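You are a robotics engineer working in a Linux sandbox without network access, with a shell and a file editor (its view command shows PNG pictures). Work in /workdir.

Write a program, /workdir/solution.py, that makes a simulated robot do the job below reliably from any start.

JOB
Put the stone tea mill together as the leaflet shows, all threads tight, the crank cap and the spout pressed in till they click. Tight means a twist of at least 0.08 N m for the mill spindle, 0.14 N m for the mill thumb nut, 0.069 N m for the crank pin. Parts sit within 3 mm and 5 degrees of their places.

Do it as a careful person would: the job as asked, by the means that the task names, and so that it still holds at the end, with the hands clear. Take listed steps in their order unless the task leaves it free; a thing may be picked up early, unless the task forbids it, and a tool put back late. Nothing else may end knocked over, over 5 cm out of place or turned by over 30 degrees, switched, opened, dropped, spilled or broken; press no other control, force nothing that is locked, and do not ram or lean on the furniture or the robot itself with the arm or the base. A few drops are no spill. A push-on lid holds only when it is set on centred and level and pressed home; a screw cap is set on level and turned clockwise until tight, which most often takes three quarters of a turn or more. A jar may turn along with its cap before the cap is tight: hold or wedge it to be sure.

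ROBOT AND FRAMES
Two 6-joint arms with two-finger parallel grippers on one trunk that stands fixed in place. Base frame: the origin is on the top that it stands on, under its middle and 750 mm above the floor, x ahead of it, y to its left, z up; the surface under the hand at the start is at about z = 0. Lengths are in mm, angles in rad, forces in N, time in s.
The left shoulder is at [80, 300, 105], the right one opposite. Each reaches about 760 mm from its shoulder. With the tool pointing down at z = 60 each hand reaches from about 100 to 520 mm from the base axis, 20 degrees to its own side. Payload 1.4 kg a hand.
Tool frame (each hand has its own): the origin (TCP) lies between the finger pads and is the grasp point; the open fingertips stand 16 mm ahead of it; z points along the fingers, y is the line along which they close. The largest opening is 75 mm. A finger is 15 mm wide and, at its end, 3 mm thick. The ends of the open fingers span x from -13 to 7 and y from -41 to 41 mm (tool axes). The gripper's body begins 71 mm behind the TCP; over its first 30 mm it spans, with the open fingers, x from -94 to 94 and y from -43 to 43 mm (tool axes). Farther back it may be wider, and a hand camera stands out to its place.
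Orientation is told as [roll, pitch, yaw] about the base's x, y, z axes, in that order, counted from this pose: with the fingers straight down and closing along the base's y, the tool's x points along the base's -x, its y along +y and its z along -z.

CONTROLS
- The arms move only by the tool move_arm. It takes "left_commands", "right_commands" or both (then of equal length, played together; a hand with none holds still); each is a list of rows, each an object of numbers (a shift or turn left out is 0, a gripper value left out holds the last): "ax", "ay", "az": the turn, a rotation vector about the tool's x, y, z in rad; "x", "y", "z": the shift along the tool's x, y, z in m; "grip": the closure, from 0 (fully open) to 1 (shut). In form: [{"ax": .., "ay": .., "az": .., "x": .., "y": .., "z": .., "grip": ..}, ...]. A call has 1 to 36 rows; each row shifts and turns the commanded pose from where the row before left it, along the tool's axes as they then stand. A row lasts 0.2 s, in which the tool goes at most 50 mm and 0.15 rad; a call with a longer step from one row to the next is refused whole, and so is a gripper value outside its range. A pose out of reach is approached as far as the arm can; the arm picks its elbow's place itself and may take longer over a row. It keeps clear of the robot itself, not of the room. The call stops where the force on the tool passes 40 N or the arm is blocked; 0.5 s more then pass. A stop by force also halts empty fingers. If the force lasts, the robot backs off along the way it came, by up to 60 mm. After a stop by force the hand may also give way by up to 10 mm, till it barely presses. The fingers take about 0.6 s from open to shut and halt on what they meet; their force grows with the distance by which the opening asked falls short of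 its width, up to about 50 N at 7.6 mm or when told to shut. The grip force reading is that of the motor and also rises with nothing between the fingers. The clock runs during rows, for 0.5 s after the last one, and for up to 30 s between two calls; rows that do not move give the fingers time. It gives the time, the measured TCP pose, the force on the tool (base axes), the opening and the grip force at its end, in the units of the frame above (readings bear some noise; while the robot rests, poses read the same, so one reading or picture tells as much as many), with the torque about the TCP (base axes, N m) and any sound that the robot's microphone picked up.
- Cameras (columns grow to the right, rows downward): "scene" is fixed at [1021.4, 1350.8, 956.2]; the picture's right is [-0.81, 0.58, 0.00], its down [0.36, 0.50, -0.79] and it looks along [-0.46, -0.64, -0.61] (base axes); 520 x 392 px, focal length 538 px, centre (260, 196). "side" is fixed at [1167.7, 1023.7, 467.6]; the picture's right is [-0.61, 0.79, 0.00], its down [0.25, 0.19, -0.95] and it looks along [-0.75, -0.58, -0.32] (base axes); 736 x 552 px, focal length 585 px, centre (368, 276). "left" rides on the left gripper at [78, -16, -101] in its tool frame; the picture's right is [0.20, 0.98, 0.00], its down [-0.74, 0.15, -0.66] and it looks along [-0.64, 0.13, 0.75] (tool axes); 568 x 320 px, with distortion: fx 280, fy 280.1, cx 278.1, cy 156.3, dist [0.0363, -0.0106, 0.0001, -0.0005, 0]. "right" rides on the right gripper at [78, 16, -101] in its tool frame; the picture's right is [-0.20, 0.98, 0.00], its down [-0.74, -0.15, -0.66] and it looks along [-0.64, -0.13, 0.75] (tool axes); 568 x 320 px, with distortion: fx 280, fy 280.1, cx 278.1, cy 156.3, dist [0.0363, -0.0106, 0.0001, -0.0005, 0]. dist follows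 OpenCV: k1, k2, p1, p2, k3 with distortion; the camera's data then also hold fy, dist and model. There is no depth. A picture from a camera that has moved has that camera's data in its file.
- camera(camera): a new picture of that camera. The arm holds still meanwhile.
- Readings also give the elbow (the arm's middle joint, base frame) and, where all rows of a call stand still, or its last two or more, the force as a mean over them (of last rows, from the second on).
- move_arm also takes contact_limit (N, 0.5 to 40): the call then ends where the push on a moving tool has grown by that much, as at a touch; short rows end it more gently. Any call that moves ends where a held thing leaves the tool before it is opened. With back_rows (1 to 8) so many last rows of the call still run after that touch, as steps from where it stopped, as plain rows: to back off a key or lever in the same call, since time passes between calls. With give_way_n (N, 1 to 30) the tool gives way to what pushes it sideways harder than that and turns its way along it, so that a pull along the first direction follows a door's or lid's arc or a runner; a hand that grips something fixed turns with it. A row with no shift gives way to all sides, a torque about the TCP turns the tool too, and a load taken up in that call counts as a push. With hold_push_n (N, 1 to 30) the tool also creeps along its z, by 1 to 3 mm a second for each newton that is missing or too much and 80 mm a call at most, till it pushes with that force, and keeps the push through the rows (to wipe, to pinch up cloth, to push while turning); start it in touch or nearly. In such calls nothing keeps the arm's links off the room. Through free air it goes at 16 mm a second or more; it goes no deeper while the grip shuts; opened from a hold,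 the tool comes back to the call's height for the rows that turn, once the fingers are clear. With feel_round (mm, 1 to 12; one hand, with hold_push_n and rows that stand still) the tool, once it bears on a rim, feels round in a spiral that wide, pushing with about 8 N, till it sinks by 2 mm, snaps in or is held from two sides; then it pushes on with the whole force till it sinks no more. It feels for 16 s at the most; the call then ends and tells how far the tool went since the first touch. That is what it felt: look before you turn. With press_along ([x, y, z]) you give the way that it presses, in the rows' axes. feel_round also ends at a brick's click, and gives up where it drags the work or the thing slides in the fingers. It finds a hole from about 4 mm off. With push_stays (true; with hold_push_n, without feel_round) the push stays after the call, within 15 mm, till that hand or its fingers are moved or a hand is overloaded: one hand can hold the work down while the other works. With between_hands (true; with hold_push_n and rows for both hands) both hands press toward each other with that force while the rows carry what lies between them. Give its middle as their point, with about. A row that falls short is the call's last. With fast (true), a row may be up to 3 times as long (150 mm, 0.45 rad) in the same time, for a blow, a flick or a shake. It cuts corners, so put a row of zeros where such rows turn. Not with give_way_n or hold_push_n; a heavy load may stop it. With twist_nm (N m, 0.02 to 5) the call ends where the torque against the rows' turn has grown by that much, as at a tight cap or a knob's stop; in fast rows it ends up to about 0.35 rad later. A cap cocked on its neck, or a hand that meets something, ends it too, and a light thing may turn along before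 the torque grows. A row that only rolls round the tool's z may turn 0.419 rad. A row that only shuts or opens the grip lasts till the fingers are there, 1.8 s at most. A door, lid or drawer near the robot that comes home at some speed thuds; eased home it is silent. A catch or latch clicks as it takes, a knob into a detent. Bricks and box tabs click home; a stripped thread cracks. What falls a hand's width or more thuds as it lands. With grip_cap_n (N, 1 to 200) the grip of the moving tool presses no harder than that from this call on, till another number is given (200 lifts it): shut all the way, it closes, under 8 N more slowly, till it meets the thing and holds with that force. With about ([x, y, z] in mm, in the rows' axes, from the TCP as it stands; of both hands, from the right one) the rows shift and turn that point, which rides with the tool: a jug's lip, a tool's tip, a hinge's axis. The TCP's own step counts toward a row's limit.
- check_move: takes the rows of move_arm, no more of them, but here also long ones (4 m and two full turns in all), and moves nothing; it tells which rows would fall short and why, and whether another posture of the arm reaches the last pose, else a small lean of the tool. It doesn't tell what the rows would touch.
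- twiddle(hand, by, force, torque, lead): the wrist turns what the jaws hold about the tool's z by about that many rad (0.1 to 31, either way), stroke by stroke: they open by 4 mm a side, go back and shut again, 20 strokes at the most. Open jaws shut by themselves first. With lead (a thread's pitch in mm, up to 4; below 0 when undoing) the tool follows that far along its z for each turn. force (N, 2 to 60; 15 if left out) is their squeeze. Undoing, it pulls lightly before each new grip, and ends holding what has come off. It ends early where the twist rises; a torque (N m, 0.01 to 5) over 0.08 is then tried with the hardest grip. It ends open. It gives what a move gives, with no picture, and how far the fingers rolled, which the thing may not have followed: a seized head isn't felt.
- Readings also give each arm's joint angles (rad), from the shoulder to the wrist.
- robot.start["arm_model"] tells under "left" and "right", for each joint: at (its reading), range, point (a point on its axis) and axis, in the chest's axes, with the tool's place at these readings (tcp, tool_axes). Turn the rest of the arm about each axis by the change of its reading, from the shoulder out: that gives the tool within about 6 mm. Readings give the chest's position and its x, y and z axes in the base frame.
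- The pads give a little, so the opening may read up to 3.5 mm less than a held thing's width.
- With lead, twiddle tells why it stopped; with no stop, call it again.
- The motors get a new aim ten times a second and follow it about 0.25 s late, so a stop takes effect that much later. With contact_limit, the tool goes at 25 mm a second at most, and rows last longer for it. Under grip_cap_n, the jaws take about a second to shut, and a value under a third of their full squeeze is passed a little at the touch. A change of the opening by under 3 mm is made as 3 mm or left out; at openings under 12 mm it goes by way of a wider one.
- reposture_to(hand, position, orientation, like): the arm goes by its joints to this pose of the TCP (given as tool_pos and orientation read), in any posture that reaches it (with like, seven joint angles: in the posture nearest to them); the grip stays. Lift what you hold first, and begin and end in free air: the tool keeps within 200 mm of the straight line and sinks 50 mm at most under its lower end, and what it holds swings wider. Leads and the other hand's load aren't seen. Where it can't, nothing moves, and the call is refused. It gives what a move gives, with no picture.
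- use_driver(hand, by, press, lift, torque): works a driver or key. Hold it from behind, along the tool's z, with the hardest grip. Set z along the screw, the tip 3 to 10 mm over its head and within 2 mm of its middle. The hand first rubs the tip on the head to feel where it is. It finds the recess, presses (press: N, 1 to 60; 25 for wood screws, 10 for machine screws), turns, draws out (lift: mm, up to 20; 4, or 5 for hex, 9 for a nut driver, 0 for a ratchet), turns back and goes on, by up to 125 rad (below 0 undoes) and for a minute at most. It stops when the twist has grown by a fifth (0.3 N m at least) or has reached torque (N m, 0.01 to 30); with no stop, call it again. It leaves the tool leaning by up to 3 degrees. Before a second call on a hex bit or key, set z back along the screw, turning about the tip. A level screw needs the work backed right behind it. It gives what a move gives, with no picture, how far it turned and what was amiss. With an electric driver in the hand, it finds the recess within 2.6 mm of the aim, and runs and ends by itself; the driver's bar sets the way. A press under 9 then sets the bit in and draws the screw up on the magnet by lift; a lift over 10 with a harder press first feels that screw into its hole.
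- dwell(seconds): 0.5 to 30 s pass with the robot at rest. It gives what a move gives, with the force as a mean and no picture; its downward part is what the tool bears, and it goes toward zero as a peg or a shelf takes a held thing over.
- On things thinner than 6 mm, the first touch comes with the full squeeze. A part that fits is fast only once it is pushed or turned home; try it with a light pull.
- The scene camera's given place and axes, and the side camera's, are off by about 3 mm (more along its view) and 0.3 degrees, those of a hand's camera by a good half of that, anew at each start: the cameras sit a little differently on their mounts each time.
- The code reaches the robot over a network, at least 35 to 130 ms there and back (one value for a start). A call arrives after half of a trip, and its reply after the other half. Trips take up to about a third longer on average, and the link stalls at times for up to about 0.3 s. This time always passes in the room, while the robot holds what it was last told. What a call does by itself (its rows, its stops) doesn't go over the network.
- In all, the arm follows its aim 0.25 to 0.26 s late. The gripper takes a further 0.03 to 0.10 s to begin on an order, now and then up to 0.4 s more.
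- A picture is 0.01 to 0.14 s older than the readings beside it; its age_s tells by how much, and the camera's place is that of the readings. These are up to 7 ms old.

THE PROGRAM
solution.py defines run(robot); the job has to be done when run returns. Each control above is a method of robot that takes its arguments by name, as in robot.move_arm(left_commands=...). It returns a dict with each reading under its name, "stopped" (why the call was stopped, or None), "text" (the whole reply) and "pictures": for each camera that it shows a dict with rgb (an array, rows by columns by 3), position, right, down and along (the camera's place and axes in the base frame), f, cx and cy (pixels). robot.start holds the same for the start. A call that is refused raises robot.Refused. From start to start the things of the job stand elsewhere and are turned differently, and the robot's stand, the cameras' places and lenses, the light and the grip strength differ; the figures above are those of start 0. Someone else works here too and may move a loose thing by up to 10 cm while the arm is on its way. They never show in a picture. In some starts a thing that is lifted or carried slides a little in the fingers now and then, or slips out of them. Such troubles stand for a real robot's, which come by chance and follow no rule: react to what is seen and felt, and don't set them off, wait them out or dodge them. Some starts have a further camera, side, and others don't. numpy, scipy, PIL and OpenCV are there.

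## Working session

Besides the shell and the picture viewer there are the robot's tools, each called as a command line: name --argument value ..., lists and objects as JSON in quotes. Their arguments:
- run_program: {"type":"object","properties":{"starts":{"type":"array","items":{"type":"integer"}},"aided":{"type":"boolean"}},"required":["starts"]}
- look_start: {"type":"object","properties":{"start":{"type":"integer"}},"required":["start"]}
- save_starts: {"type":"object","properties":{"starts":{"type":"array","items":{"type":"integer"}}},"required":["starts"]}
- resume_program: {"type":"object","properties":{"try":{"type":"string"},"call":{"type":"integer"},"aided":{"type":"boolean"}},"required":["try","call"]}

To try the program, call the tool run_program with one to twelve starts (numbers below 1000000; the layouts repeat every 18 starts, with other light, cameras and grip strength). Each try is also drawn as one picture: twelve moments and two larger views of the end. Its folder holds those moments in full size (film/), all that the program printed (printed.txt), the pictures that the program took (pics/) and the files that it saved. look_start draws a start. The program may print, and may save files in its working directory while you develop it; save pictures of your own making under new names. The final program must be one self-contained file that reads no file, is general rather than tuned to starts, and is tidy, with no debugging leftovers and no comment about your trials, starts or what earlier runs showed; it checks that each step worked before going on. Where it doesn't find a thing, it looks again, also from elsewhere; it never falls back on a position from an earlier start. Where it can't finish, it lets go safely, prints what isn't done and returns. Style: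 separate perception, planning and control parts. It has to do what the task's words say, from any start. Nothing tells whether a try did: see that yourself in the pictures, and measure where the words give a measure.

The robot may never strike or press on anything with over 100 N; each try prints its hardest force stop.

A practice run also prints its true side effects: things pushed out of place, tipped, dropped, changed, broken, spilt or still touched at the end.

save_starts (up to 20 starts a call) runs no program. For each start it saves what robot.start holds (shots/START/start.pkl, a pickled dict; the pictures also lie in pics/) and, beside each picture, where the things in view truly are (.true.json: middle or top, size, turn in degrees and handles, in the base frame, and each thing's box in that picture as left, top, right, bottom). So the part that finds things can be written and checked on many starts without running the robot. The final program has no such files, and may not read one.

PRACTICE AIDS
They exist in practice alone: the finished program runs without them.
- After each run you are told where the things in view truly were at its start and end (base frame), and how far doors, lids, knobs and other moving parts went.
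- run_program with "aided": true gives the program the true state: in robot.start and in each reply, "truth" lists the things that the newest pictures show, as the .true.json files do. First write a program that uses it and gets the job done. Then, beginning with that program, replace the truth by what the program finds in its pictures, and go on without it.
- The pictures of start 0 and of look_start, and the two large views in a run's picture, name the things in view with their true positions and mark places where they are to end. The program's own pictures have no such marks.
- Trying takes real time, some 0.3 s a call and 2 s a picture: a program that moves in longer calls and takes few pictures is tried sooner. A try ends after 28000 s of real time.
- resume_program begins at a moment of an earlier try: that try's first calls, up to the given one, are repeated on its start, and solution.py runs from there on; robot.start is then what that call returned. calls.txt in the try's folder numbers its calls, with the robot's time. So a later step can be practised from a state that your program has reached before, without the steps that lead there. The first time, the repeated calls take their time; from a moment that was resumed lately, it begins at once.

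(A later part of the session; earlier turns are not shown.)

run_program --starts '[48,49,50,51,52,53,54,55,56,57,58,59]'

```text
start 48: the program ran to its end; ended at 1151 s after 760 calls; force stops 0; side effects: none; picture: runs/015_start48/film.png
truly, at the start (base frame, mm): mill base middle [316.0, -195.0, 55.0], turned -89.0 degrees; brass sleeve middle [312.0, -4.0, 30.0], turned -85.0 degrees; runner stone middle [190.0, -455.0, 23.0], turned 104.0 degrees; crank grip middle [244.0, -9.0, 32.0], turned -85.0 degrees; copper hopper middle [477.0, -362.0, 25.0], turned -96.0 degrees; hopper lid middle [456.0, -455.0, 17.0], turned -118.0 degrees; powder bowl middle [202.0, 197.0, 17.0], turned -107.0 degrees; powder sieve middle [282.0, 155.0, 9.0], turned -90.0 degrees; mill spindle middle [307.0, 64.0, 40.0], turned -85.0 degrees; mill thumb nut middle [171.0, 53.0, 18.0], turned -85.0 degrees; crank pin middle [239.0, 58.0, 43.0], turned -85.0 degrees; crank cap middle [177.0, -15.0, 18.0], turned -85.0 degrees; bamboo spout middle [168.0, -165.0, 9.0], turned -121.0 degrees; paper cup middle [203.0, 353.0, 73.0], turned -78.0 degrees; leaflet middle [693.0, -190.0, 133.0], turned -90.0 degrees; peg board middle [242.0, 24.0, 10.0], turned -85.0 degrees
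truly, at the end (base frame, mm): mill base middle [315.0, -195.0, 55.0], turned -89.0 degrees; runner stone middle [314.0, -132.0, 123.0], turned -90.0 degrees; crank grip middle [314.0, -74.0, 160.0], turned -85.0 degrees; copper hopper middle [315.0, -155.0, 157.0], turned -49.0 degrees; hopper lid middle [316.0, -155.0, 192.0], turned -71.0 degrees; powder bowl middle [317.0, -279.0, 29.0], turned -108.0 degrees; powder sieve middle [317.0, -279.0, 48.0], turned -90.0 degrees; mill spindle middle [315.0, -155.0, 130.0], turned -120.0 degrees; mill thumb nut middle [315.0, -155.0, 156.0], turned -119.0 degrees; crank pin middle [314.0, -74.0, 159.0], turned -101.0 degrees; crank cap middle [314.0, -74.0, 191.0], turned -101.0 degrees; bamboo spout middle [316.0, -236.0, 73.0], turned -89.0 degrees; paper cup middle [203.0, 353.0, 73.0], turned -78.0 degrees; paper cup middle [212.0, 592.0, 73.0], turned -80.0 degrees
The mill is put together.

start 49: the program ran to its end; ended at 1216 s after 748 calls; force stops 0; side effects: none; picture: runs/015_start49/film.png
truly, at the start (base frame, mm): mill base middle [256.0, -143.0, 55.0], turned -89.0 degrees; brass sleeve middle [266.0, 38.0, 30.0], turned -87.0 degrees; runner stone middle [182.0, -379.0, 23.0], turned 102.0 degrees; crank grip middle [198.0, 35.0, 32.0], turned -87.0 degrees; copper hopper middle [363.0, -328.0, 25.0], turned -111.0 degrees; hopper lid middle [375.0, -459.0, 17.0], turned -120.0 degrees; powder bowl middle [20.0, 139.0, 17.0], turned -61.0 degrees; powder sieve middle [188.0, 217.0, 9.0], turned -81.0 degrees; mill spindle middle [262.0, 106.0, 40.0], turned -87.0 degrees; mill thumb nut middle [126.0, 99.0, 18.0], turned -87.0 degrees; crank pin middle [194.0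, 103.0, 43.0], turned -87.0 degrees; crank cap middle [130.0, 31.0, 18.0], turned -87.0 degrees; bamboo spout middle [101.0, -177.0, 9.0], turned -80.0 degrees; leaflet middle [622.0, -192.0, 133.0], turned -90.0 degrees; paper cup middle [153.0, 403.0, 73.0], turned -78.0 degrees; peg board middle [196.0, 69.0, 10.0], turned -87.0 degrees
truly, at the end (base frame, mm): mill base middle [256.0, -143.0, 55.0], turned -89.0 degrees; brass sleeve middle [255.0, -103.0, 120.0], turned -89.0 degrees; runner stone middle [255.0, -80.0, 123.0], turned -89.0 degrees; crank grip middle [254.0, -23.0, 160.0], turned -22.0 degrees; copper hopper middle [255.0, -103.0, 157.0], turned -63.0 degrees; hopper lid middle [255.0, -103.0, 192.0], turned -47.0 degrees; powder bowl middle [259.0, -227.0, 29.0], turned -103.0 degrees; powder sieve middle [259.0, -227.0, 48.0], turned -92.0 degrees; mill spindle middle [255.0, -103.0, 130.0], turned -104.0 degrees; mill thumb nut middle [255.0, -103.0, 156.0], turned -119.0 degrees; crank pin middle [254.0, -23.0, 159.0], turned -100.0 degrees; crank cap middle [254.0, -23.0, 191.0], turned -98.0 degrees; bamboo spout middle [257.0, -184.0, 73.0], turned -88.0 degrees; paper cup middle [153.0, 403.0, 73.0], turned -78.0 degrees; paper cup middle [162.0, 642.0, 73.0], turned -80.0 degrees; leaflet middle [622.0, -192.0, 133.0], turned -90.0 degrees
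TROUBLE hopper lid | the right arm stopped in row 9 (right hand): the held thing left the tool; the commanded pose is now the measu | call 584 in bring.set_on.travel
TROUBLE bamboo spout | the left arm has no clear way | call 673 in bring.pick.reach_for.travel
TROUBLE bamboo spout | the right arm has no clear way | call 681 in bring.pick.reach_for.travel
The mill is put together.

start 50: the program ran to its end; ended at 1325 s after 888 calls; force stops 0; side effects: none; picture: runs/015_start50/film.png
truly, at the start (base frame, mm): mill base middle [292.0, 508.0, 55.0], turned 86.0 degrees; brass sleeve middle [282.0, 299.0, 30.0], turned 86.0 degrees; runner stone middle [388.0, 747.0, 23.0], turned -107.0 degrees; crank grip middle [350.0, 295.0, 32.0], turned 86.0 degrees; copper hopper middle [215.0, 690.0, 25.0], turned 90.0 degrees; hopper lid middle [204.0, 770.0, 17.0], turned 95.0 degrees; powder bowl middle [516.0, 180.0, 17.0], turned 112.0 degrees; powder sieve middle [362.0, 140.0, 9.0], turned 104.0 degrees; mill spindle middle [278.0, 231.0, 40.0], turned 86.0 degrees; mill thumb nut middle [413.0, 223.0, 18.0], turned 86.0 degrees; crank pin middle [345.0, 227.0, 43.0], turned 86.0 degrees; crank cap middle [418.0, 290.0, 18.0], turned 86.0 degrees; bamboo spout middle [470.0, 516.0, 9.0], turned 117.0 degrees; paper cup middle [388.0, -292.0, 73.0], turned 100.0 degrees; peg board middle [348.0, 261.0, 10.0], turned 86.0 degrees; paper cup middle [397.0, -53.0, 73.0], turned 102.0 degrees
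truly, at the end (base frame, mm): mill base middle [233.0, 504.0, 55.0], turned 115.0 degrees; brass sleeve middle [250.0, 468.0, 120.0], turned 129.0 degrees; runner stone middle [259.0, 448.0, 123.0], turned 113.0 degrees; crank grip middle [281.0, 395.0, 160.0], turned 141.0 degrees; copper hopper middle [251.0, 468.0, 157.0], turned 83.0 degrees; hopper lid middle [252.0, 468.0, 192.0], turned 12.0 degrees; powder bowl middle [197.0, 582.0, 29.0], turned -87.0 degrees; powder sieve middle [197.0, 582.0, 48.0], turned -81.0 degrees; mill spindle middle [250.0, 468.0, 130.0], turned 145.0 degrees; mill thumb nut middle [250.0, 468.0, 156.0], turned 160.0 degrees; crank pin middle [281.0, 395.0, 159.0], turned 155.0 degrees; crank cap middle [281.0, 395.0, 191.0], turned 156.0 degrees; bamboo spout middle [215.0, 542.0, 73.0], turned 115.0 degrees; paper cup middle [388.0, -292.0, 73.0], turned 100.0 degrees; peg board middle [345.0, 262.0, 10.0], turned 86.0 degrees; paper cup middle [397.0, -53.0, 73.0], turned 102.0 degrees
TROUBLE powder bowl | the mill base isn't where it was | call 695 in swing.shove.look
TROUBLE powder bowl | the mill base isn't where it was | call 732 in swing.shove.look
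TROUBLE powder bowl | the mill base isn't where it was | call 778 in swing.shove.look
The mill is put together.

start 51: the program ran to its end; ended at 1274 s after 809 calls; force stops 0; side effects: none; picture: runs/015_start51/film.png
truly, at the start (base frame, mm): mill base middle [308.0, -125.0, 55.0], turned -94.0 degrees; brass sleeve middle [330.0, 61.0, 30.0], turned -90.0 degrees; runner stone middle [199.0, -406.0, 23.0], turned 96.0 degrees; crank grip middle [262.0, 61.0, 32.0], turned -90.0 degrees; copper hopper middle [425.0, -307.0, 25.0], turned -89.0 degrees; hopper lid middle [444.0, -403.0, 17.0], turned -67.0 degrees; powder bowl middle [92.0, 136.0, 17.0], turned -99.0 degrees; powder sieve middle [157.0, 225.0, 9.0], turned -114.0 degrees; mill spindle middle [330.0, 129.0, 40.0], turned -90.0 degrees; mill thumb nut middle [194.0, 129.0, 18.0], turned -90.0 degrees; crank pin middle [262.0, 129.0, 43.0], turned -90.0 degrees; crank cap middle [194.0, 61.0, 18.0], turned -90.0 degrees; bamboo spout middle [160.0, -207.0, 9.0], turned -62.0 degrees; paper cup middle [203.0, 403.0, 73.0], turned -78.0 degrees; peg board middle [262.0, 95.0, 10.0], turned -90.0 degrees; leaflet middle [619.0, -142.0, 133.0], turned -89.0 degrees
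truly, at the end (base frame, mm): mill base middle [308.0, -125.0, 55.0], turned -94.0 degrees; brass sleeve middle [311.0, -85.0, 120.0], turned -94.0 degrees; runner stone middle [312.0, -62.0, 123.0], turned -93.0 degrees; crank grip middle [316.0, -5.0, 160.0], turned -36.0 degrees; copper hopper middle [311.0, -85.0, 157.0], turned -49.0 degrees; hopper lid middle [311.0, -86.0, 192.0], turned -11.0 degrees; powder bowl middle [303.0, -208.0, 29.0], turned -118.0 degrees; powder sieve middle [303.0, -208.0, 48.0], turned 121.0 degrees; mill spindle middle [311.0, -85.0, 130.0], turned -110.0 degrees; mill thumb nut middle [311.0, -85.0, 156.0], turned -125.0 degrees; crank pin middle [315.0, -5.0, 159.0], turned -93.0 degrees; crank cap middle [315.0, -5.0, 191.0], turned -112.0 degrees; bamboo spout middle [305.0, -166.0, 73.0], turned -94.0 degrees; paper cup middle [203.0, 403.0, 73.0], turned -78.0 degrees; leaflet middle [619.0, -142.0, 133.0], turned -89.0 degrees
TROUBLE powder sieve | the right arm has no clear way | call 705 in bring.pick.reach_for.travel
TROUBLE powder sieve | the right arm has no clear way | call 711 in bring.pick.reach_for.travel
TROUBLE powder sieve | the right arm has no clear way | call 717 in bring.pick.reach_for.travel
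The mill is put together.

start 52: the program ran to its end; ended at 1144 s after 730 calls; force stops 0; side effects: none; picture: runs/015_start52/film.png
truly, at the start (base frame, mm): mill base middle [302.0, -102.0, 55.0], turned -88.0 degrees; brass sleeve middle [311.0, 91.0, 30.0], turned -92.0 degrees; runner stone middle [212.0, -350.0, 23.0], turned 115.0 degrees; crank grip middle [243.0, 94.0, 32.0], turned -92.0 degrees; copper hopper middle [459.0, -272.0, 25.0], turned -109.0 degrees; hopper lid middle [440.0, -404.0, 17.0], turned -99.0 degrees; powder bowl middle [179.0, 241.0, 17.0], turned -92.0 degrees; powder sieve middle [274.0, 302.0, 9.0], turned -72.0 degrees; mill spindle middle [313.0, 159.0, 40.0], turned -92.0 degrees; mill thumb nut middle [177.0, 164.0, 18.0], turned -92.0 degrees; crank pin middle [245.0, 162.0, 43.0], turned -92.0 degrees; crank cap middle [175.0, 96.0, 18.0], turned -92.0 degrees; bamboo spout middle [136.0, -53.0, 9.0], turned -112.0 degrees; peg board middle [244.0, 128.0, 10.0], turned -92.0 degrees; paper cup middle [203.0, 453.0, 73.0], turned -78.0 degrees; leaflet middle [697.0, -141.0, 133.0], turned -92.0 degrees
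truly, at the end (base frame, mm): mill base middle [302.0, -102.0, 55.0], turned -88.0 degrees; brass sleeve middle [301.0, -62.0, 120.0], turned -88.0 degrees; runner stone middle [301.0, -40.0, 123.0], turned -88.0 degrees; crank grip middle [299.0, 18.0, 160.0], turned -83.0 degrees; copper hopper middle [301.0, -62.0, 157.0], turned -62.0 degrees; hopper lid middle [301.0, -62.0, 192.0], turned -36.0 degrees; powder bowl middle [306.0, -187.0, 29.0], turned -151.0 degrees; powder sieve middle [307.0, -187.0, 48.0], turned -86.0 degrees; mill spindle middle [301.0, -62.0, 130.0], turned -120.0 degrees; mill thumb nut middle [301.0, -62.0, 156.0], turned -121.0 degrees; crank pin middle [299.0, 18.0, 159.0], turned -114.0 degrees; crank cap middle [299.0, 18.0, 191.0], turned -116.0 degrees; bamboo spout middle [304.0, -144.0, 73.0], turned -88.0 degrees; paper cup middle [203.0, 453.0, 73.0], turned -78.0 degrees; paper cup middle [212.0, 692.0, 73.0], turned -80.0 degrees; peg board middle [243.0, 126.0, 10.0], turned -92.0 degrees
TROUBLE powder bowl | the right arm is at the end of its reach | call 631 in bring.pick.reach_for.go
The mill is put together.

start 53: the program ran to its end; ended at 1965 s after 1031 calls; force stops 0; side effects: none; picture: runs/015_start53/film.png
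truly, at the start (base frame, mm): mill base middle [298.0, -104.0, 55.0], turned -90.0 degrees; brass sleeve middle [317.0, 68.0, 30.0], turned -90.0 degrees; runner stone middle [192.0, -333.0, 23.0], turned 86.0 degrees; crank grip middle [249.0, 68.0, 32.0], turned -90.0 degrees; copper hopper middle [459.0, -250.0, 25.0], turned -66.0 degrees; hopper lid middle [428.0, -359.0, 17.0], turned -109.0 degrees; powder bowl middle [167.0, 231.0, 17.0], turned -82.0 degrees; powder sieve middle [280.0, 230.0, 9.0], turned -75.0 degrees; mill spindle middle [317.0, 136.0, 40.0], turned -90.0 degrees; mill thumb nut middle [181.0, 136.0, 18.0], turned -90.0 degrees; crank pin middle [249.0, 136.0, 43.0], turned -90.0 degrees; crank cap middle [181.0, 68.0, 18.0], turned -90.0 degrees; bamboo spout middle [103.0, -50.0, 9.0], turned -54.0 degrees; paper cup middle [203.0, 453.0, 73.0], turned -78.0 degrees; peg board middle [249.0, 102.0, 10.0], turned -90.0 degrees; leaflet middle [696.0, -140.0, 133.0], turned -90.0 degrees
truly, at the end (base frame, mm): mill base middle [298.0, -104.0, 55.0], turned -90.0 degrees; runner stone middle [299.0, -42.0, 123.0], turned -90.0 degrees; crank grip middle [299.0, 16.0, 160.0], turned -52.0 degrees; copper hopper middle [298.0, -64.0, 157.0], turned -21.0 degrees; hopper lid middle [298.0, -63.0, 192.0], turned -49.0 degrees; powder bowl middle [300.0, -188.0, 29.0], turned -128.0 degrees; powder sieve middle [300.0, -188.0, 48.0], turned -74.0 degrees; mill thumb nut middle [298.0, -64.0, 156.0], turned -120.0 degrees; crank pin middle [299.0, 16.0, 159.0], turned -105.0 degrees; crank cap middle [299.0, 16.0, 191.0], turned -114.0 degrees; bamboo spout middle [163.0, -96.0, 11.0], turned -65.0 degrees; paper cup middle [203.0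, 453.0, 73.0], turned -78.0 degrees; paper cup middle [212.0, 692.0, 73.0], turned -80.0 degrees; peg board middle [248.0, 102.0, 10.0], turned -90.0 degrees
TROUBLE bamboo spout | the right arm stopped in row 8 (right hand): the held thing left the tool; the commanded pose is now the measu | call 711 in bring.set_on.travel
TROUBLE bamboo spout | the right arm stopped in row 8 (right hand): the held thing left the tool; the commanded pose is now the measu | call 733 in bring.set_on.travel
TROUBLE bamboo spout | the bamboo spout isn't to be found | call 793 in 
TROUBLE bamboo spout | no arm can bring the bamboo spout to its place | call 853 in bring.transfer
TROUBLE bamboo spout | no arm can bring the bamboo spout to its place | call 915 in bring.transfer
TROUBLE bamboo spout | no arm can bring the bamboo spout to its place | call 981 in bring.transfer
TROUBLE bamboo spout | the bamboo spout isn't where it was | call 1026 in bring.pick.reach_for.look
Stopped at the bamboo spout: the bamboo spout isn't where it was.
Not fitted: bamboo spout.

start 54: the program ran to its end; ended at 1138 s after 765 calls; force stops 0; side effects: none; picture: runs/015_start54/film.png
truly, at the start (base frame, mm): mill base middle [278.0, 500.0, 55.0], turned 89.0 degrees; brass sleeve middle [271.0, 318.0, 30.0], turned 93.0 degrees; runner stone middle [468.0, 688.0, 23.0], turned -112.0 degrees; crank grip middle [339.0, 321.0, 32.0], turned 93.0 degrees; copper hopper middle [117.0, 558.0, 25.0], turned 119.0 degrees; hopper lid middle [203.0, 826.0, 17.0], turned 74.0 degrees; powder bowl middle [517.0, 156.0, 17.0], turned 88.0 degrees; powder sieve middle [415.0, 155.0, 9.0], turned 69.0 degrees; mill spindle middle [275.0, 250.0, 40.0], turned 93.0 degrees; mill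 thumb nut middle [410.0, 256.0, 18.0], turned 93.0 degrees; crank pin middle [343.0, 253.0, 43.0], turned 93.0 degrees; crank cap middle [407.0, 324.0, 18.0], turned 93.0 degrees; bamboo spout middle [462.0, 421.0, 9.0], turned 103.0 degrees; paper cup middle [388.0, -293.0, 73.0], turned 100.0 degrees; peg board middle [341.0, 287.0, 10.0], turned 93.0 degrees; paper cup middle [397.0, -53.0, 73.0], turned 102.0 degrees
truly, at the end (base frame, mm): mill base middle [237.0, 491.0, 55.0], turned 109.0 degrees; brass sleeve middle [251.0, 453.0, 120.0], turned 108.0 degrees; runner stone middle [258.0, 431.0, 123.0], turned 111.0 degrees; crank grip middle [279.0, 378.0, 160.0], turned 59.0 degrees; copper hopper middle [251.0, 453.0, 157.0], turned 109.0 degrees; hopper lid middle [251.0, 453.0, 192.0], turned 48.0 degrees; powder bowl middle [210.0, 570.0, 29.0], turned 98.0 degrees; powder sieve middle [210.0, 570.0, 48.0], turned -122.0 degrees; mill spindle middle [250.0, 453.0, 130.0], turned 139.0 degrees; mill thumb nut middle [250.0, 453.0, 156.0], turned 139.0 degrees; crank pin middle [279.0, 378.0, 159.0], turned 138.0 degrees; crank cap middle [279.0, 378.0, 191.0], turned 118.0 degrees; bamboo spout middle [223.0, 530.0, 73.0], turned 109.0 degrees; paper cup middle [388.0, -293.0, 73.0], turned 100.0 degrees; peg board middle [338.0, 288.0, 10.0], turned 92.0 degrees; paper cup middle [397.0, -53.0, 73.0], turned 102.0 degrees
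TROUBLE powder bowl | the powder bowl isn't where it was | call 646 in bring.pick.reach_for.look
The mill is put together.

start 55: the program ran to its end; ended at 1168 s after 761 calls; force stops 0; side effects: none; picture: runs/015_start55/film.png
truly, at the start (base frame, mm): mill base middle [315.0, -73.0, 55.0], turned -93.0 degrees; brass sleeve middle [320.0, 112.0, 30.0], turned -89.0 degrees; runner stone middle [229.0, -313.0, 23.0], turned 96.0 degrees; crank grip middle [252.0, 111.0, 32.0], turned -89.0 degrees; copper hopper middle [506.0, -213.0, 25.0], turned -112.0 degrees; hopper lid middle [441.0, -339.0, 17.0], turned -107.0 degrees; powder bowl middle [75.0, 122.0, 17.0], turned -107.0 degrees; powder sieve middle [169.0, 262.0, 9.0], turned -106.0 degrees; mill spindle middle [319.0, 180.0, 40.0], turned -89.0 degrees; mill thumb nut middle [183.0, 177.0, 18.0], turned -89.0 degrees; crank pin middle [251.0, 179.0, 43.0], turned -89.0 degrees; crank cap middle [184.0, 109.0, 18.0], turned -89.0 degrees; bamboo spout middle [178.0, -129.0, 9.0], turned -115.0 degrees; peg board middle [251.0, 145.0, 10.0], turned -89.0 degrees; paper cup middle [203.0, 453.0, 73.0], turned -78.0 degrees; leaflet middle [665.0, -126.0, 133.0], turned -89.0 degrees
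truly, at the end (base frame, mm): mill base middle [315.0, -73.0, 55.0], turned -93.0 degrees; brass sleeve middle [317.0, -33.0, 120.0], turned -93.0 degrees; runner stone middle [319.0, -10.0, 123.0], turned -94.0 degrees; crank grip middle [323.0, 48.0, 160.0], turned -103.0 degrees; copper hopper middle [317.0, -33.0, 157.0], turned -82.0 degrees; hopper lid middle [317.0, -32.0, 192.0], turned -66.0 degrees; powder bowl middle [312.0, -157.0, 29.0], turned -121.0 degrees; powder sieve middle [169.0, 262.0, 9.0], turned -106.0 degrees; mill spindle middle [317.0, -33.0, 130.0], turned -110.0 degrees; mill thumb nut middle [318.0, -33.0, 156.0], turned -123.0 degrees; crank pin middle [324.0, 48.0, 159.0], turned -108.0 degrees; crank cap middle [324.0, 48.0, 191.0], turned -104.0 degrees; bamboo spout middle [178.0, -129.0, 9.0], turned -115.0 degrees; paper cup middle [203.0, 453.0, 73.0], turned -78.0 degrees; paper cup middle [212.0, 692.0, 73.0], turned -80.0 degrees; peg board middle [252.0, 143.0, 10.0], turned -89.0 degrees
TROUBLE powder sieve | the right arm has no clear way | call 714 in bring.pick.reach_for.travel
TROUBLE powder sieve | the right arm has no clear way | call 720 in bring.pick.reach_for.travel
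TROUBLE powder sieve | the left arm is at the end of its reach | call 727 in bring.pick.reach_for.go
TROUBLE powder sieve | the left arm has no clear way | call 735 in bring.pick.reach_for.travel
TROUBLE powder sieve | the right arm has no clear way | call 743 in bring.pick.reach_for.travel
TROUBLE powder sieve | the right arm has no clear way | call 749 in bring.pick.reach_for.travel
TROUBLE powder sieve | the left arm is at the end of its reach | call 756 in bring.pick.reach_for.go
Stopped at the powder sieve: the left arm is at the end of its reach.
Not fitted: powder sieve, bamboo spout.

start 56: the program ran to its end; ended at 1511 s after 878 calls; force stops 0; side effects: none; picture: runs/015_start56/film.png
truly, at the start (base frame, mm): mill base middle [257.0, -131.0, 55.0], turned -89.0 degrees; brass sleeve middle [262.0, 50.0, 30.0], turned -93.0 degrees; runner stone middle [170.0, -370.0, 23.0], turned 89.0 degrees; crank grip middle [194.0, 54.0, 32.0], turned -93.0 degrees; copper hopper middle [357.0, -342.0, 25.0], turned -74.0 degrees; hopper lid middle [352.0, -463.0, 17.0], turned -58.0 degrees; powder bowl middle [21.0, 138.0, 17.0], turned -127.0 degrees; powder sieve middle [182.0, 249.0, 9.0], turned -115.0 degrees; mill spindle middle [266.0, 118.0, 40.0], turned -93.0 degrees; mill thumb nut middle [130.0, 125.0, 18.0], turned -93.0 degrees; crank pin middle [198.0, 122.0, 43.0], turned -93.0 degrees; crank cap middle [127.0, 57.0, 18.0], turned -93.0 degrees; bamboo spout middle [58.0, -122.0, 9.0], turned -112.0 degrees; paper cup middle [153.0, 403.0, 73.0], turned -78.0 degrees; leaflet middle [578.0, -85.0, 133.0], turned -90.0 degrees; peg board middle [196.0, 88.0, 10.0], turned -93.0 degrees
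truly, at the end (base frame, mm): mill base middle [257.0, -131.0, 55.0], turned -89.0 degrees; brass sleeve middle [257.0, -91.0, 120.0], turned -104.0 degrees; runner stone middle [257.0, -69.0, 123.0], turned -90.0 degrees; crank grip middle [256.0, -11.0, 160.0], turned -26.0 degrees; copper hopper middle [257.0, -91.0, 157.0], turned -10.0 degrees; hopper lid middle [256.0, -90.0, 192.0], turned 18.0 degrees; powder bowl middle [259.0, -214.0, 29.0], turned 160.0 degrees; powder sieve middle [259.0, -214.0, 48.0], turned -159.0 degrees; mill spindle middle [257.0, -91.0, 130.0], turned -78.0 degrees; mill thumb nut middle [257.0, -91.0, 156.0], turned -119.0 degrees; crank pin middle [256.0, -11.0, 159.0], turned -131.0 degrees; crank cap middle [256.0, -11.0, 191.0], turned -117.0 degrees; bamboo spout middle [258.0, -173.0, 73.0], turned -89.0 degrees; paper cup middle [153.0, 403.0, 73.0], turned -78.0 degrees; paper cup middle [162.0, 642.0, 73.0], turned -80.0 degrees
TROUBLE mill spindle | the right arm stopped in row 8 (right hand): the held thing left the tool; the commanded pose is now the measu | call 83 in bring.set_on.travel
TROUBLE crank pin | the crank isn't where it was | call 472 in bring.set_on.look
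TROUBLE powder bowl | the right arm stopped in row 2 (right hand): the held thing left the tool; the commanded pose is now the measu | call 758 in bring.pick.lift.go
TROUBLE bamboo spout | the right arm has no clear way | call 821 in bring.pick.reach_for.travel
TROUBLE bamboo spout | the bamboo spout lies otherwise than planned | call 827 in bring.pick.reach_for
The mill is put together.

start 57: the program ran to its end; ended at 1250 s after 764 calls; force stops 0; side effects: none; picture: runs/015_start57/film.png
truly, at the start (base frame, mm): mill base middle [279.0, 495.0, 55.0], turned 89.0 degrees; brass sleeve middle [275.0, 304.0, 30.0], turned 92.0 degrees; runner stone middle [425.0, 747.0, 23.0], turned -117.0 degrees; crank grip middle [343.0, 306.0, 32.0], turned 92.0 degrees; copper hopper middle [131.0, 655.0, 25.0], turned 101.0 degrees; hopper lid middle [167.0, 811.0, 17.0], turned 109.0 degrees; powder bowl middle [471.0, 155.0, 17.0], turned 85.0 degrees; powder sieve middle [318.0, 122.0, 9.0], turned 120.0 degrees; mill spindle middle [277.0, 236.0, 40.0], turned 92.0 degrees; mill thumb nut middle [413.0, 239.0, 18.0], turned 92.0 degrees; crank pin middle [345.0, 238.0, 43.0], turned 92.0 degrees; crank cap middle [411.0, 307.0, 18.0], turned 92.0 degrees; bamboo spout middle [430.0, 470.0, 9.0], turned 69.0 degrees; paper cup middle [391.0, -293.0, 73.0], turned 88.0 degrees; peg board middle [344.0, 272.0, 10.0], turned 92.0 degrees; paper cup middle [397.0, -53.0, 73.0], turned 102.0 degrees
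truly, at the end (base frame, mm): mill base middle [279.0, 495.0, 55.0], turned 89.0 degrees; brass sleeve middle [279.0, 454.0, 120.0], turned 104.0 degrees; runner stone middle [278.0, 432.0, 123.0], turned 88.0 degrees; crank grip middle [276.0, 374.0, 160.0], turned 137.0 degrees; copper hopper middle [278.0, 454.0, 157.0], turned 70.0 degrees; hopper lid middle [278.0, 453.0, 192.0], turned 64.0 degrees; powder bowl middle [280.0, 578.0, 29.0], turned -140.0 degrees; powder sieve middle [280.0, 578.0, 48.0], turned -88.0 degrees; mill spindle middle [279.0, 455.0, 130.0], turned 135.0 degrees; mill thumb nut middle [279.0, 455.0, 156.0], turned 134.0 degrees; crank pin middle [276.0, 374.0, 159.0], turned 115.0 degrees; crank cap middle [276.0, 374.0, 191.0], turned 137.0 degrees; bamboo spout middle [279.0, 536.0, 73.0], turned 90.0 degrees; paper cup middle [391.0, -293.0, 73.0], turned 88.0 degrees; peg board middle [343.0, 271.0, 10.0], turned 91.0 degrees; paper cup middle [397.0, -53.0, 73.0], turned 102.0 degrees
TROUBLE runner stone | the left arm stopped in row 10 (left hand): the held thing left the tool; the commanded pose is now the measur | call 179 in bring.pick.lift
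The mill is put together.

start 58: the program ran to its end; ended at 1203 s after 810 calls; force stops 0; side effects: none; picture: runs/015_start58/film.png
truly, at the start (base frame, mm): mill base middle [278.0, 576.0, 55.0], turned 89.0 degrees; brass sleeve middle [277.0, 404.0, 30.0], turned 89.0 degrees; runner stone middle [379.0, 850.0, 23.0], turned -106.0 degrees; crank grip middle [345.0, 403.0, 32.0], turned 89.0 degrees; copper hopper middle [136.0, 787.0, 25.0], turned 53.0 degrees; hopper lid middle [147.0, 906.0, 17.0], turned 101.0 degrees; powder bowl middle [447.0, 238.0, 17.0], turned 116.0 degrees; powder sieve middle [335.0, 254.0, 9.0], turned 89.0 degrees; mill spindle middle [275.0, 336.0, 40.0], turned 89.0 degrees; mill thumb nut middle [411.0, 334.0, 18.0], turned 89.0 degrees; crank pin middle [343.0, 335.0, 43.0], turned 89.0 degrees; crank cap middle [413.0, 402.0, 18.0], turned 89.0 degrees; bamboo spout middle [444.0, 541.0, 9.0], turned 110.0 degrees; paper cup middle [388.0, -192.0, 73.0], turned 100.0 degrees; peg board middle [344.0, 369.0, 10.0], turned 89.0 degrees; paper cup middle [397.0, 47.0, 73.0], turned 102.0 degrees
truly, at the end (base frame, mm): mill base middle [202.0, 567.0, 55.0], turned 127.0 degrees; brass sleeve middle [226.0, 535.0, 120.0], turned 125.0 degrees; runner stone middle [239.0, 517.0, 123.0], turned 127.0 degrees; crank grip middle [274.0, 471.0, 160.0], turned 76.0 degrees; copper hopper middle [226.0, 535.0, 157.0], turned 58.0 degrees; hopper lid middle [227.0, 536.0, 192.0], turned 107.0 degrees; powder bowl middle [152.0, 634.0, 29.0], turned -72.0 degrees; powder sieve middle [152.0, 634.0, 48.0], turned -99.0 degrees; mill spindle middle [225.0, 535.0, 130.0], turned 142.0 degrees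; mill thumb nut middle [225.0, 535.0, 156.0], turned 172.0 degrees; crank pin middle [274.0, 471.0, 159.0], turned 141.0 degrees; crank cap middle [274.0, 471.0, 191.0], turned 135.0 degrees; bamboo spout middle [177.0, 600.0, 73.0], turned 126.0 degrees; peg board middle [342.0, 370.0, 10.0], turned 89.0 degrees; paper cup middle [388.0, -192.0, 73.0], turned 100.0 degrees; paper cup middle [397.0, 47.0, 73.0], turned 102.0 degrees
TROUBLE runner stone | the runner stone isn't where it was | call 185 in bring.look
TROUBLE runner stone | the crank isn't where it was | call 195 in align.inspect.look
The mill is put together.

start 59: the program ran to its end; ended at 1439 s after 876 calls; force stops 0; side effects: none; picture: runs/015_start59/film.png
truly, at the start (base frame, mm): mill base middle [281.0, 568.0, 55.0], turned 94.0 degrees; brass sleeve middle [270.0, 389.0, 30.0], turned 90.0 degrees; runner stone middle [375.0, 833.0, 23.0], turned -112.0 degrees; crank grip middle [338.0, 389.0, 32.0], turned 90.0 degrees; copper hopper middle [102.0, 700.0, 25.0], turned 117.0 degrees; hopper lid middle [193.0, 828.0, 17.0], turned 102.0 degrees; powder bowl middle [402.0, 239.0, 17.0], turned 110.0 degrees; powder sieve middle [316.0, 202.0, 9.0], turned 82.0 degrees; mill spindle middle [270.0, 321.0, 40.0], turned 90.0 degrees; mill thumb nut middle [406.0, 321.0, 18.0], turned 90.0 degrees; crank pin middle [338.0, 321.0, 43.0], turned 90.0 degrees; crank cap middle [406.0, 389.0, 18.0], turned 90.0 degrees; bamboo spout middle [470.0, 546.0, 9.0], turned 76.0 degrees; paper cup middle [388.0, -192.0, 73.0], turned 100.0 degrees; peg board middle [338.0, 355.0, 10.0], turned 90.0 degrees; paper cup middle [397.0, 47.0, 73.0], turned 102.0 degrees
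truly, at the end (base frame, mm): mill base middle [221.0, 542.0, 55.0], turned 120.0 degrees; brass sleeve middle [241.0, 507.0, 120.0], turned 134.0 degrees; runner stone middle [254.0, 488.0, 123.0], turned 122.0 degrees; crank grip middle [284.0, 440.0, 160.0], turned 26.0 degrees; copper hopper middle [242.0, 507.0, 157.0], turned 104.0 degrees; hopper lid middle [243.0, 507.0, 192.0], turned 101.0 degrees; powder bowl middle [179.0, 614.0, 29.0], turned -99.0 degrees; powder sieve middle [179.0, 614.0, 48.0], turned -113.0 degrees; mill spindle middle [241.0, 507.0, 130.0], turned 150.0 degrees; mill thumb nut middle [241.0, 507.0, 156.0], turned 136.0 degrees; crank pin middle [284.0, 439.0, 159.0], turned 152.0 degrees; crank cap middle [284.0, 439.0, 191.0], turned 117.0 degrees; bamboo spout middle [200.0, 578.0, 73.0], turned 120.0 degrees; peg board middle [340.0, 350.0, 10.0], turned 92.0 degrees; paper cup middle [388.0, -192.0, 73.0], turned 100.0 degrees; paper cup middle [396.0, 47.0, 73.0], turned 102.0 degrees
TROUBLE runner stone | the left arm stopped in row 6 (left hand): the held thing left the tool; the commanded pose is now the measure | call 165 in bring.set_on.travel
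TROUBLE mill thumb nut | the left arm stopped in row 2 (left hand): the held thing left the tool; the commanded pose is now the measure | call 231 in bring.pick.lift.go
TROUBLE crank grip | something is in the left hand's way | call 535 in bring.set_on.line_up.settle
TROUBLE powder bowl | the mill base isn't where it was | call 661 in swing.shove.look
TROUBLE powder bowl | the mill base isn't where it was | call 679 in swing.shove.look
TROUBLE powder bowl | the mill base isn't where it was | call 708 in swing.shove.look
TROUBLE powder bowl | the mill base isn't where it was | call 740 in swing.shove.look
The mill is put together.
```

```bash
cd /workdir && cp -r src tmp/src_015 && cat dev/lg.sh dev/st.sh dev/crop.py && ls runs/015_start53 && grep -n "TROUBLE\|=====" runs/015_start53/log.txt
```

```text
#!/bin/bash
# lg.sh RUN FROM TO : log lines by call number
awk -v a=${2:-0} -v b=${3:-99999} '{n=$1+0; if(n>0) c=n; if(c>=a&&c<=b) print}' /workdir/runs/$1/log.txt | sed -E 's/left_mean force.*//; s/ +/ /g; s/ cpu[0-9.]+//' | cut -c1-${4:-200}
#!/bin/bash
# st.sh RUN STEP [width]: log of the first visit to one step, no passive looks
awk -v k="===== $2 " 'index($0,k)==1&&!d{f=1;d=1;print;next} /^=====/{f=0} f' /workdir/runs/$1/log.txt | grep -v " look " | sed -E 's/left_mean force.*//; s/stops so far.*//; s/ +/ /g; s/ Tz[-0-9.]+//; s/ cpu[0-9.]+//; s/^ ([0-9]+) [0-9.]+ /\1 /' | cut -c1-${3:-140}
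"""crop.py OUT THING SIZE run:call ... : zoomed crops round a thing (raw and with edges)"""
import sys; sys.path.insert(0,'/workdir/dev')
from dv import *
def crop(run,n,name,half,scale,fit=False):
    sc,v=dump(run,n); upgrade(sc); t=sc[name]
    c=v.pixels(v.camera.pose,carry(t.pose,t.middle)); 
    if fit: sc.observe(v,[t],0)
    x0,y0=np.clip(np.round(c-half),0,v.size-2*half).astype(int); box=(x0,y0,x0+2*half,y0+2*half)
    return np.vstack([overlay(sc,v,[],scale,f'{run[-2:]}:{n}',crop=box),overlay(sc,v,[t],scale,'',crop=box)])
if __name__=='__main__':
    half=int(sys.argv[3]); ims=[]
    for a in sys.argv[4:]:
        r,n=a.split(':'); ims.append(crop(r,int(n),sys.argv[2],half,max(1,int(190/half)),True))
    cv2.imwrite(sys.argv[1],tile(ims,min(5,len(ims))))
calls.txt
d
film
film.png
log.txt
pics
printed.txt
s0.state
s1.state
s10.state
s2.state
s3.state
s4.state
s5.state
s6.state
s7.state
s8.state
s9.state
solution.py
t1026.state
t711.state
t733.state
t793.state
t853.state
t915.state
t981.state
v
17:===== 0 mill spindle
130:===== 1 brass sleeve
168:===== 2 runner stone
254:===== 3 mill thumb nut
400:===== 4 crank pin
564:===== 5 crank grip
604:===== 6 crank cap
646:===== 7 copper hopper
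701:===== 8 hopper lid
732:===== 9 powder bowl
767:===== 10 powder sieve
802:===== 11 bamboo spout
819:TROUBLE bamboo spout | the right arm stopped in row 8 (right hand): the held thing left the tool; the commanded pose is now the measu | call 711 in bring.set_on.travel
845:TROUBLE bamboo spout | the right arm stopped in row 8 (right hand): the held thing left the tool; the commanded pose is now the measu | call 733 in bring.set_on.travel
886:TROUBLE bamboo spout | the bamboo spout isn't to be found | call 793 in 
928:TROUBLE bamboo spout | no arm can bring the bamboo spout to its place | call 853 in bring.transfer
970:TROUBLE bamboo spout | no arm can bring the bamboo spout to its place | call 915 in bring.transfer
1015:TROUBLE bamboo spout | no arm can bring the bamboo spout to its place | call 981 in bring.transfer
1049:TROUBLE bamboo spout | the bamboo spout isn't where it was | call 1026 in bring.pick.reach_for.look
```

```bash
cd /workdir && awk '/===== 10/,0' runs/015_start55/log.txt | cut -c1-260 | head -90
```

```text
===== 10 powder sieve
        plan transfer right cost 0.7 stop False cpu0.1
   CHECK right hand would fall short: row 30 (row 30: the arm would meet the other arm; short by 13.0 mm and 0.0 rad; no clear posture reaches the last pose from here; it does with the tool turned by [0.07, 0.227, 0.122] rad about the base axes)
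   CHECK right hand would fall short: row 30 (row 30: the arm would meet the other arm; short by 13.0 mm and 0.0 rad; no clear posture reaches the last pose from here; it does with the tool turned by [0.07, 0.227, 0.122] rad about the base axes)
   CHECK right hand would fall short: row 29 (row 29: the arm would meet the other arm; short by 14.0 mm and 0.0 rad; no clear posture reaches the last pose from here; it does with the tool turned by [0.07, 0.227, 0.122] rad about the base axes)
   CHECK right hand would fall short: row 27 (row 27: the arm would meet the other arm; short by 15.0 mm and 0.0 rad; no clear posture reaches the last pose from here; it does with the tool turned by [0.07, 0.227, 0.122] rad about the base axes)
   CHECK right hand would fall short: row 30 (row 30: the arm would meet the other arm; short by 14.0 mm and 0.0 rad; no clear posture reaches the last pose from here; it does with the tool turned by [0.07, 0.227, 0.122] rad about the base axes)
  NO WAY right (304,-178,81) -> (193,224,81) (array([26.41, 52.61]), array([0.71, 0.57])) routes 53
TROUBLE powder sieve | the right arm has no clear way | call 714 in bring.pick.reach_for.travel
SAVED t714 call 714 t 1116.5
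 715 1121.5 r recover              n3  p(304,-178,81) lag(-0.8,-1.1,-0.9) F(0,0,-1) Tz-0.02 g71.8/0  
        plan transfer right cost 1.0 stop False cpu0.1
   CHECK right hand would fall short: row 30 (row 30: the arm would meet the other arm; short by 23.0 mm and 0.0 rad; no clear posture reaches the last pose from here; it does with the tool turned by [-0.017, 0.175, 0.192] rad about the base axes)
   CHECK right hand would fall short: row 29 (row 29: the arm would meet the other arm; short by 24.0 mm and 0.0 rad; no clear posture reaches the last pose from here; it does with the tool turned by [-0.017, 0.175, 0.192] rad about the base axes)
   CHECK right hand would fall short: row 27 (row 27: the arm would meet the other arm; short by 24.0 mm and 0.0 rad; no clear posture reaches the last pose from here; it does with the tool turned by [-0.017, 0.175, 0.192] rad about the base axes)
   CHECK right hand would fall short: row 29 (row 29: the arm would meet the other arm; short by 22.0 mm and 0.0 rad; no clear posture reaches the last pose from here; it does with the tool turned by [-0.017, 0.175, 0.192] rad about the base axes)
   CHECK right hand would fall short: row 29 (row 29: the arm would meet the other arm; short by 24.0 mm and 0.0 rad; no clear posture reaches the last pose from here; it does with the tool turned by [-0.017, 0.175, 0.192] rad about the base axes)
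  NO WAY right (304,-178,81) -> (171,208,72) (array([26.83, 46.87]), array([0.7 , 1.29])) routes 49
TROUBLE powder sieve | the right arm has no clear way | call 720 in bring.pick.reach_for.travel
SAVED t720 call 720 t 1121.5
 721 1126.2 r recover              n3  p(304,-178,81) lag(-0.6,-1.1,-0.6) F(-0,0,-0) Tz0.02 g71.8/0  
        plan transfer left cost 1.9 stop (155,-5) cpu0.4
 723 1130.7 r park.travel          n17 p(335,-399,329) lag(3.0,0.1,-1.5) F(-0,-0,-0) Tz0.03 g71.8/0  
 725 1134.1 l reach_for.travel     n13 p(161,261,94) lag(-1.3,1.9,0.8) F(2,1,1) Tz-0.03 g74.9/0  
 726        look reach_for.look   cam(0.2,1.2,-0.1) board=1.00 
 726        need sieve=1.00 guesses 0 moved (0.0,-0.6,0.0) 0.0deg
 727 1135.3 l reach_for.go         n3  p(163,260,76) lag(-3.5,1.6,27.0) F(0,1,2) Tz-0.02 g74.9/0 is at the end of its reach left hand out of reach, approached as far as the arm can: row 2 (row 2: the arm would meet the robot's body; short by 12.0 mm and 0.0 ra
TROUBLE powder sieve | the left arm is at the end of its reach | call 727 in bring.pick.reach_for.go
SAVED t727 call 727 t 1135.3
 728 1136.5 l recover              n3  p(163,260,75) lag(-0.0,0.1,-0.0) F(1,1,1) Tz-0.05 g74.9/0  
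 729 1137.3 l let_go.open          n1  p(163,260,75) lag(-0.0,0.1,-0.0) F(-0,0,0) Tz-0.03 g74.9/0  
 730 1138.7 l let_go.go            n4  p(158,257,123) lag(-0.4,-1.2,-1.8) F(-0,0,-1) Tz-0.01 g74.9/0  
        plan transfer left cost 2.8 stop (155,-5) cpu0.5
   CHECK left hand would fall short: row 24 (row 24: the arm would meet the robot's body; short by 59.0 mm and 0.0 rad; no clear posture reaches the last pose from here; it does with the tool turned by [-0.07, 0.244, -0.017] rad about the base axes)
   CHECK left hand would fall short: row 26 (row 26: the arm would meet the robot's body; short by 61.0 mm and 0.0 rad; no clear posture reaches the last pose from here; it does with the tool turned by [-0.07, 0.244, -0.017] rad about the base axes)
   CHECK left hand would fall short: row 22 (row 22: the arm would meet the robot's body; short by 61.0 mm and 0.0 rad; no clear posture reaches the last pose from here; it does with the tool turned by [-0.07, 0.244, -0.017] rad about the base axes)
   CHECK left hand would fall short: row 25 (row 25: the arm would meet the robot's body; short by 59.0 mm and 0.0 rad; no clear posture reaches the last pose from here; it does with the tool turned by [-0.07, 0.244, -0.017] rad about the base axes)
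   CHECK left hand would fall short: row 23 (row 23: the arm would meet the robot's body; short by 61.0 mm and 0.0 rad; no clear posture reaches the last pose from here; it does with the tool turned by [-0.07, 0.244, -0.017] rad about the base axes)
  NO WAY left (158,257,123) -> (168,272,93) (array([35.24, 16.5 ]), array([0.09, 0.21])) routes 20
TROUBLE powder sieve | the left arm has no clear way | call 735 in bring.pick.reach_for.travel
SAVED t735 call 735 t 1138.7
 736 1141.2 l recover              n3  p(158,257,123) lag(-0.2,-1.2,-1.8) F(-0,-0,-1) Tz-0.03 g74.9/0  
        plan transfer right cost 30.7 stop False cpu0.4
 738 1144.8 l park.travel          n12 p(334,396,328) lag(1.5,-3.4,-1.7) F(-1,-2,-1) Tz0.06 g74.9/0  
   CHECK right hand would fall short: row 30 (row 30: the arm would meet the other arm; short by 16.0 mm and 0.0 rad; no clear posture reaches the last pose from here; it does with the tool turned by [0.07, 0.227, 0.122] rad about the base axes)
   CHECK right hand would fall short: row 30 (row 30: the arm would meet the other arm; short by 18.0 mm and 0.0 rad; no clear posture reaches the last pose from here; it does with the tool turned by [0.07, 0.227, 0.122] rad about the base axes)
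   CHECK right hand would fall short: row 30 (row 30: the arm would meet the other arm; short by 17.0 mm and 0.0 rad; no clear posture reaches the last pose from here; it does with the tool turned by [0.07, 0.227, 0.122] rad about the base axes)
   CHECK right hand would fall short: row 30 (row 30: the arm would meet the other arm; short by 15.0 mm and 0.0 rad; no clear posture reaches the last pose from here; it does with the tool turned by [0.07, 0.227, 0.122] rad about the base axes)
   CHECK right hand would fall short: row 30 (row 30: the arm would meet the other arm; short by 19.0 mm and 0.0 rad; no clear posture reaches the last pose from here; it does with the tool turned by [0.07, 0.227, 0.122] rad about the base axes)
  NO WAY right (335,-400,329) -> (193,223,81) (array([117.82,  53.29]), array([0.43, 0.58])) routes 81
TROUBLE powder sieve | the right arm has no clear way | call 743 in bring.pick.reach_for.travel
SAVED t743 call 743 t 1144.8
 744 1148.7 r recover              n3  p(335,-400,330) lag(2.5,-0.3,0.2) F(0,1,-1) Tz0.03 g71.8/0  
        plan transfer right cost 31.0 stop False cpu0.5
   CHECK right hand would fall short: row 29 (row 29: the arm would meet the other arm; short by 24.0 mm and 0.0 rad; no clear posture reaches the last pose from here; it does with the tool turned by [-0.017, 0.175, 0.192] rad about the base axes)
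   CHECK right hand would fall short: row 30 (row 30: the arm would meet the other arm; short by 26.0 mm and 0.0 rad; no clear posture reaches the last pose from here; it does with the tool turned by [-0.017, 0.175, 0.192] rad about the base axes)
   CHECK right hand would fall short: row 30 (row 30: the arm would meet the other arm; short by 24.0 mm and 0.0 rad; no clear posture reaches the last pose from here; it does with the tool turned by [-0.017, 0.175, 0.192] rad about the base axes)
   CHECK right hand would fall short: row 30 (row 30: the arm would meet the other arm; short by 25.0 mm and 0.0 rad; no clear posture reaches the last pose from here; it does with the tool turned by [-0.017, 0.175, 0.192] rad about the base axes)
   CHECK right hand would fall short: row 30 (row 30: the arm would meet the other arm; short by 29.0 mm and 0.0 rad; no clear posture reaches the last pose from here; it does with the tool turned by [-0.017, 0.175, 0.192] rad about the base axes)
  NO WAY right (335,-400,330) -> (170,207,72) (array([117.78,  47.72]), array([0.43, 1.3 ])) routes 88
TROUBLE powder sieve | the right arm has no clear way | call 749 in bring.pick.reach_for.travel
SAVED t749 call 749 t 1148.7
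 750 1153.5 r recover              n3  p(335,-400,331) lag(2.4,-0.4,0.4) F(-0,-0,-1) Tz0.04 g71.8/0  
        plan transfer left cost 31.9 stop (155,-5) cpu0.5
 752 1156.0 r park.travel          n6  p(334,-400,332) lag(1.3,-0.2,1.9) F(-1,1,-1) Tz0.02 g71.8/0  
 754 1159.3 l reach_for.travel     n13 p(166,257,93) lag(3.9,-1.2,-0.5) F(0,0,1) Tz-0.06 g74.9/0  
 755        look reach_for.look   cam(-0.5,-0.3,0.5) board=1.00 cup=1.00 
 755        need sieve=1.00 guesses 0 moved (-0.0,-0.0,0.0) 0.0deg
 756 1160.7 l reach_for.go         n3  p(163,259,67) lag(1.4,-3.1,17.6) F(0,0,0) Tz-0.02 g74.9/0 is at the end of its reach left hand out of reach, approached as far as the arm can: row 3 (row 3: the arm would meet the robot's body; short by 15.0 mm and 0.0 ra
TROUBLE powder sieve | the left arm is at the end of its reach | call 756 in bring.pick.reach_for.go
SAVED t756 call 756 t 1160.7
 757 1161.9 l recover              n3  p(163,259,67) lag(-0.0,-0.0,-0.0) F(0,-1,0) Tz0.01 g74.9/0  
 758 1162.7 l let_go.open          n1  p(163,259,67) lag(-0.1,-0.0,-0.0) F(0,-1,0) Tz0.01 g74.9/0  
 759 1164.1 l let_go.go            n4  p(159,257,115) lag(-0.7,0.5,-2.4) F(0,2,-1) Tz-0.01 g74.9/0  
 761 1167.6 l park.travel          n13 p(332,400,330) lag(-0.8,0.4,-0.2) F(1,-0,3) Tz0.00 g74.9/0  
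```

```bash
cd /workdir && for r in runs/015_start*; do echo "== $r"; grep -h "CHECK\|NO WAY\|out of reach" $r/log.txt | sed -E 's/no clear posture reaches the last pose from here/NCP/; s/ +/ /g; s/ rad about the base axes//; s/hand would fall short: row [0-9]+//' | awk '{k=substr($0,1,45); if(k!=p) print; p=k}' | cut -c1-260 | head -12; done
```

```text
== runs/015_start48
== runs/015_start49
 CHECK left  (row 27: the arm would meet the robot's body; short by 51.0 mm and 0.0 rad; NCP)
 CHECK left  (row 30: the arm would meet the robot's body; short by 52.0 mm and 0.0 rad; NCP)
 CHECK left  (row 29: the arm would meet the robot's body; short by 49.0 mm and 0.0 rad; NCP)
 CHECK left  (row 30: the arm would meet the robot's body; short by 49.0 mm and 0.0 rad; NCP)
 NO WAY left (332,399,326) -> (99,-153,75) (array([41.32, 31.93]), array([0.38, 1.04])) routes 62
 CHECK right  (row 28: the arm would meet the robot's body; short by 36.0 mm and 0.0 rad; NCP; it does with the tool turned by [-0.209, 0.14, -0.07])
 CHECK right  (row 30: the arm would meet the robot's body; short by 39.0 mm and 0.0 rad; NCP; it does with the tool turned by [-0.209, 0.14, -0.07])
 NO WAY right (334,-398,328) -> (102,-168,81) (array([117.17, 39.87]), array([0.43, 0.19])) routes 20
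== runs/015_start50
== runs/015_start51
 CHECK right  (row 30: the arm would meet the robot's body; short by 39.0 mm and 0.0 rad; NCP)
 NO WAY right (283,-235,79) -> (163,181,81) (array([25.65, 58. ]), array([0.66, 0.98])) routes 37
 CHECK right  (row 30: the arm would meet the robot's body; short by 12.0 mm and 0.0 rad; NCP)
 CHECK right  (row 27: the arm would meet the robot's body; short by 14.0 mm and 0.0 rad; NCP)
 CHECK right  (row 30: the arm would meet the robot's body; short by 14.0 mm and 0.0 rad; NCP)
 NO WAY right (283,-236,79) -> (184,192,81) (array([26.47, 57.89]), array([0.66, 0.54])) routes 38
 CHECK right  (row 30: the arm would meet the robot's body; short by 36.0 mm and 0.0 rad; NCP)
 NO WAY right (284,-236,79) -> (137,171,72) (array([26.62, 39.94]), array([0.66, 1.22])) routes 31
== runs/015_start52
 631 1007.5 r reach_for.go n1 p(176,230,39) lag(-2.6,-12.0,9.1) F(0,-2,-0) Tz0.01 g74.8/0 is at the end of its reach right hand out of reach, approached as far as the arm can: row 1 (row 1: the arm would meet the other arm; short by 9.0 mm and 0.0 rad)
== runs/015_start53
== runs/015_start54
== runs/015_start55
 CHECK right  (row 30: the arm would meet the other arm; short by 13.0 mm and 0.0 rad; NCP; it does with the tool turned by [0.07, 0.227, 0.122])
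 CHECK right  (row 29: the arm would meet the other arm; short by 14.0 mm and 0.0 rad; NCP; it does with the tool turned by [0.07, 0.227, 0.122])
 CHECK right  (row 27: the arm would meet the other arm; short by 15.0 mm and 0.0 rad; NCP; it does with the tool turned by [0.07, 0.227, 0.122])
 CHECK right  (row 30: the arm would meet the other arm; short by 14.0 mm and 0.0 rad; NCP; it does with the tool turned by [0.07, 0.227, 0.122])
 NO WAY right (304,-178,81) -> (193,224,81) (array([26.41, 52.61]), array([0.71, 0.57])) routes 53
 CHECK right  (row 30: the arm would meet the other arm; short by 23.0 mm and 0.0 rad; NCP; it does with the tool turned by [-0.017, 0.175, 0.192])
 CHECK right  (row 29: the arm would meet the other arm; short by 24.0 mm and 0.0 rad; NCP; it does with the tool turned by [-0.017, 0.175, 0.192])
 CHECK right  (row 27: the arm would meet the other arm; short by 24.0 mm and 0.0 rad; NCP; it does with the tool turned by [-0.017, 0.175, 0.192])
 CHECK right  (row 29: the arm would meet the other arm; short by 22.0 mm and 0.0 rad; NCP; it does with the tool turned by [-0.017, 0.175, 0.192])
 NO WAY right (304,-178,81) -> (171,208,72) (array([26.83, 46.87]), array([0.7 , 1.29])) routes 49
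 727 1135.3 l reach_for.go n3 p(163,260,76) lag(-3.5,1.6,27.0) F(0,1,2) Tz-0.02 g74.9/0 is at the end of its reach left hand out of reach, approached as far as the arm can: row 2 (row 2: the arm would meet the robot's body; short by 12.0 mm and 0.0 rad)
 CHECK left  (row 24: the arm would meet the robot's body; short by 59.0 mm and 0.0 rad; NCP; it does with the tool turned by [-0.07, 0.244, -0.017])
== runs/015_start56
 798 1388.9 r reach_for.go n1 p(177,245,26) lag(-1.7,-1.6,4.4) F(1,2,0) Tz-0.01 g74.5/0 right hand out of reach, approached as far as the arm can: row 1 (row 1: the arm would meet the other arm; short by 4.0 mm and 0.0 rad)
 CHECK right  (row 24: the arm would meet the robot's body; short by 11.0 mm and 0.0 rad; NCP; it does with the tool turned by [0.105, 0.227, -0.052])
 CHECK right  (row 26: the arm would meet the robot's body; short by 12.0 mm and 0.0 rad; NCP; it does with the tool turned by [0.105, 0.227, -0.052])
 CHECK right  (row 27: the arm would meet the robot's body; short by 12.0 mm and 0.0 rad; NCP; it does with the tool turned by [0.105, 0.227, -0.052])
 NO WAY right (236,-243,97) -> (76,-81,87) (array([32.25, 39.63]), array([0.54, 0.23])) routes 21
== runs/015_start57
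== runs/015_start58
== runs/015_start59
```

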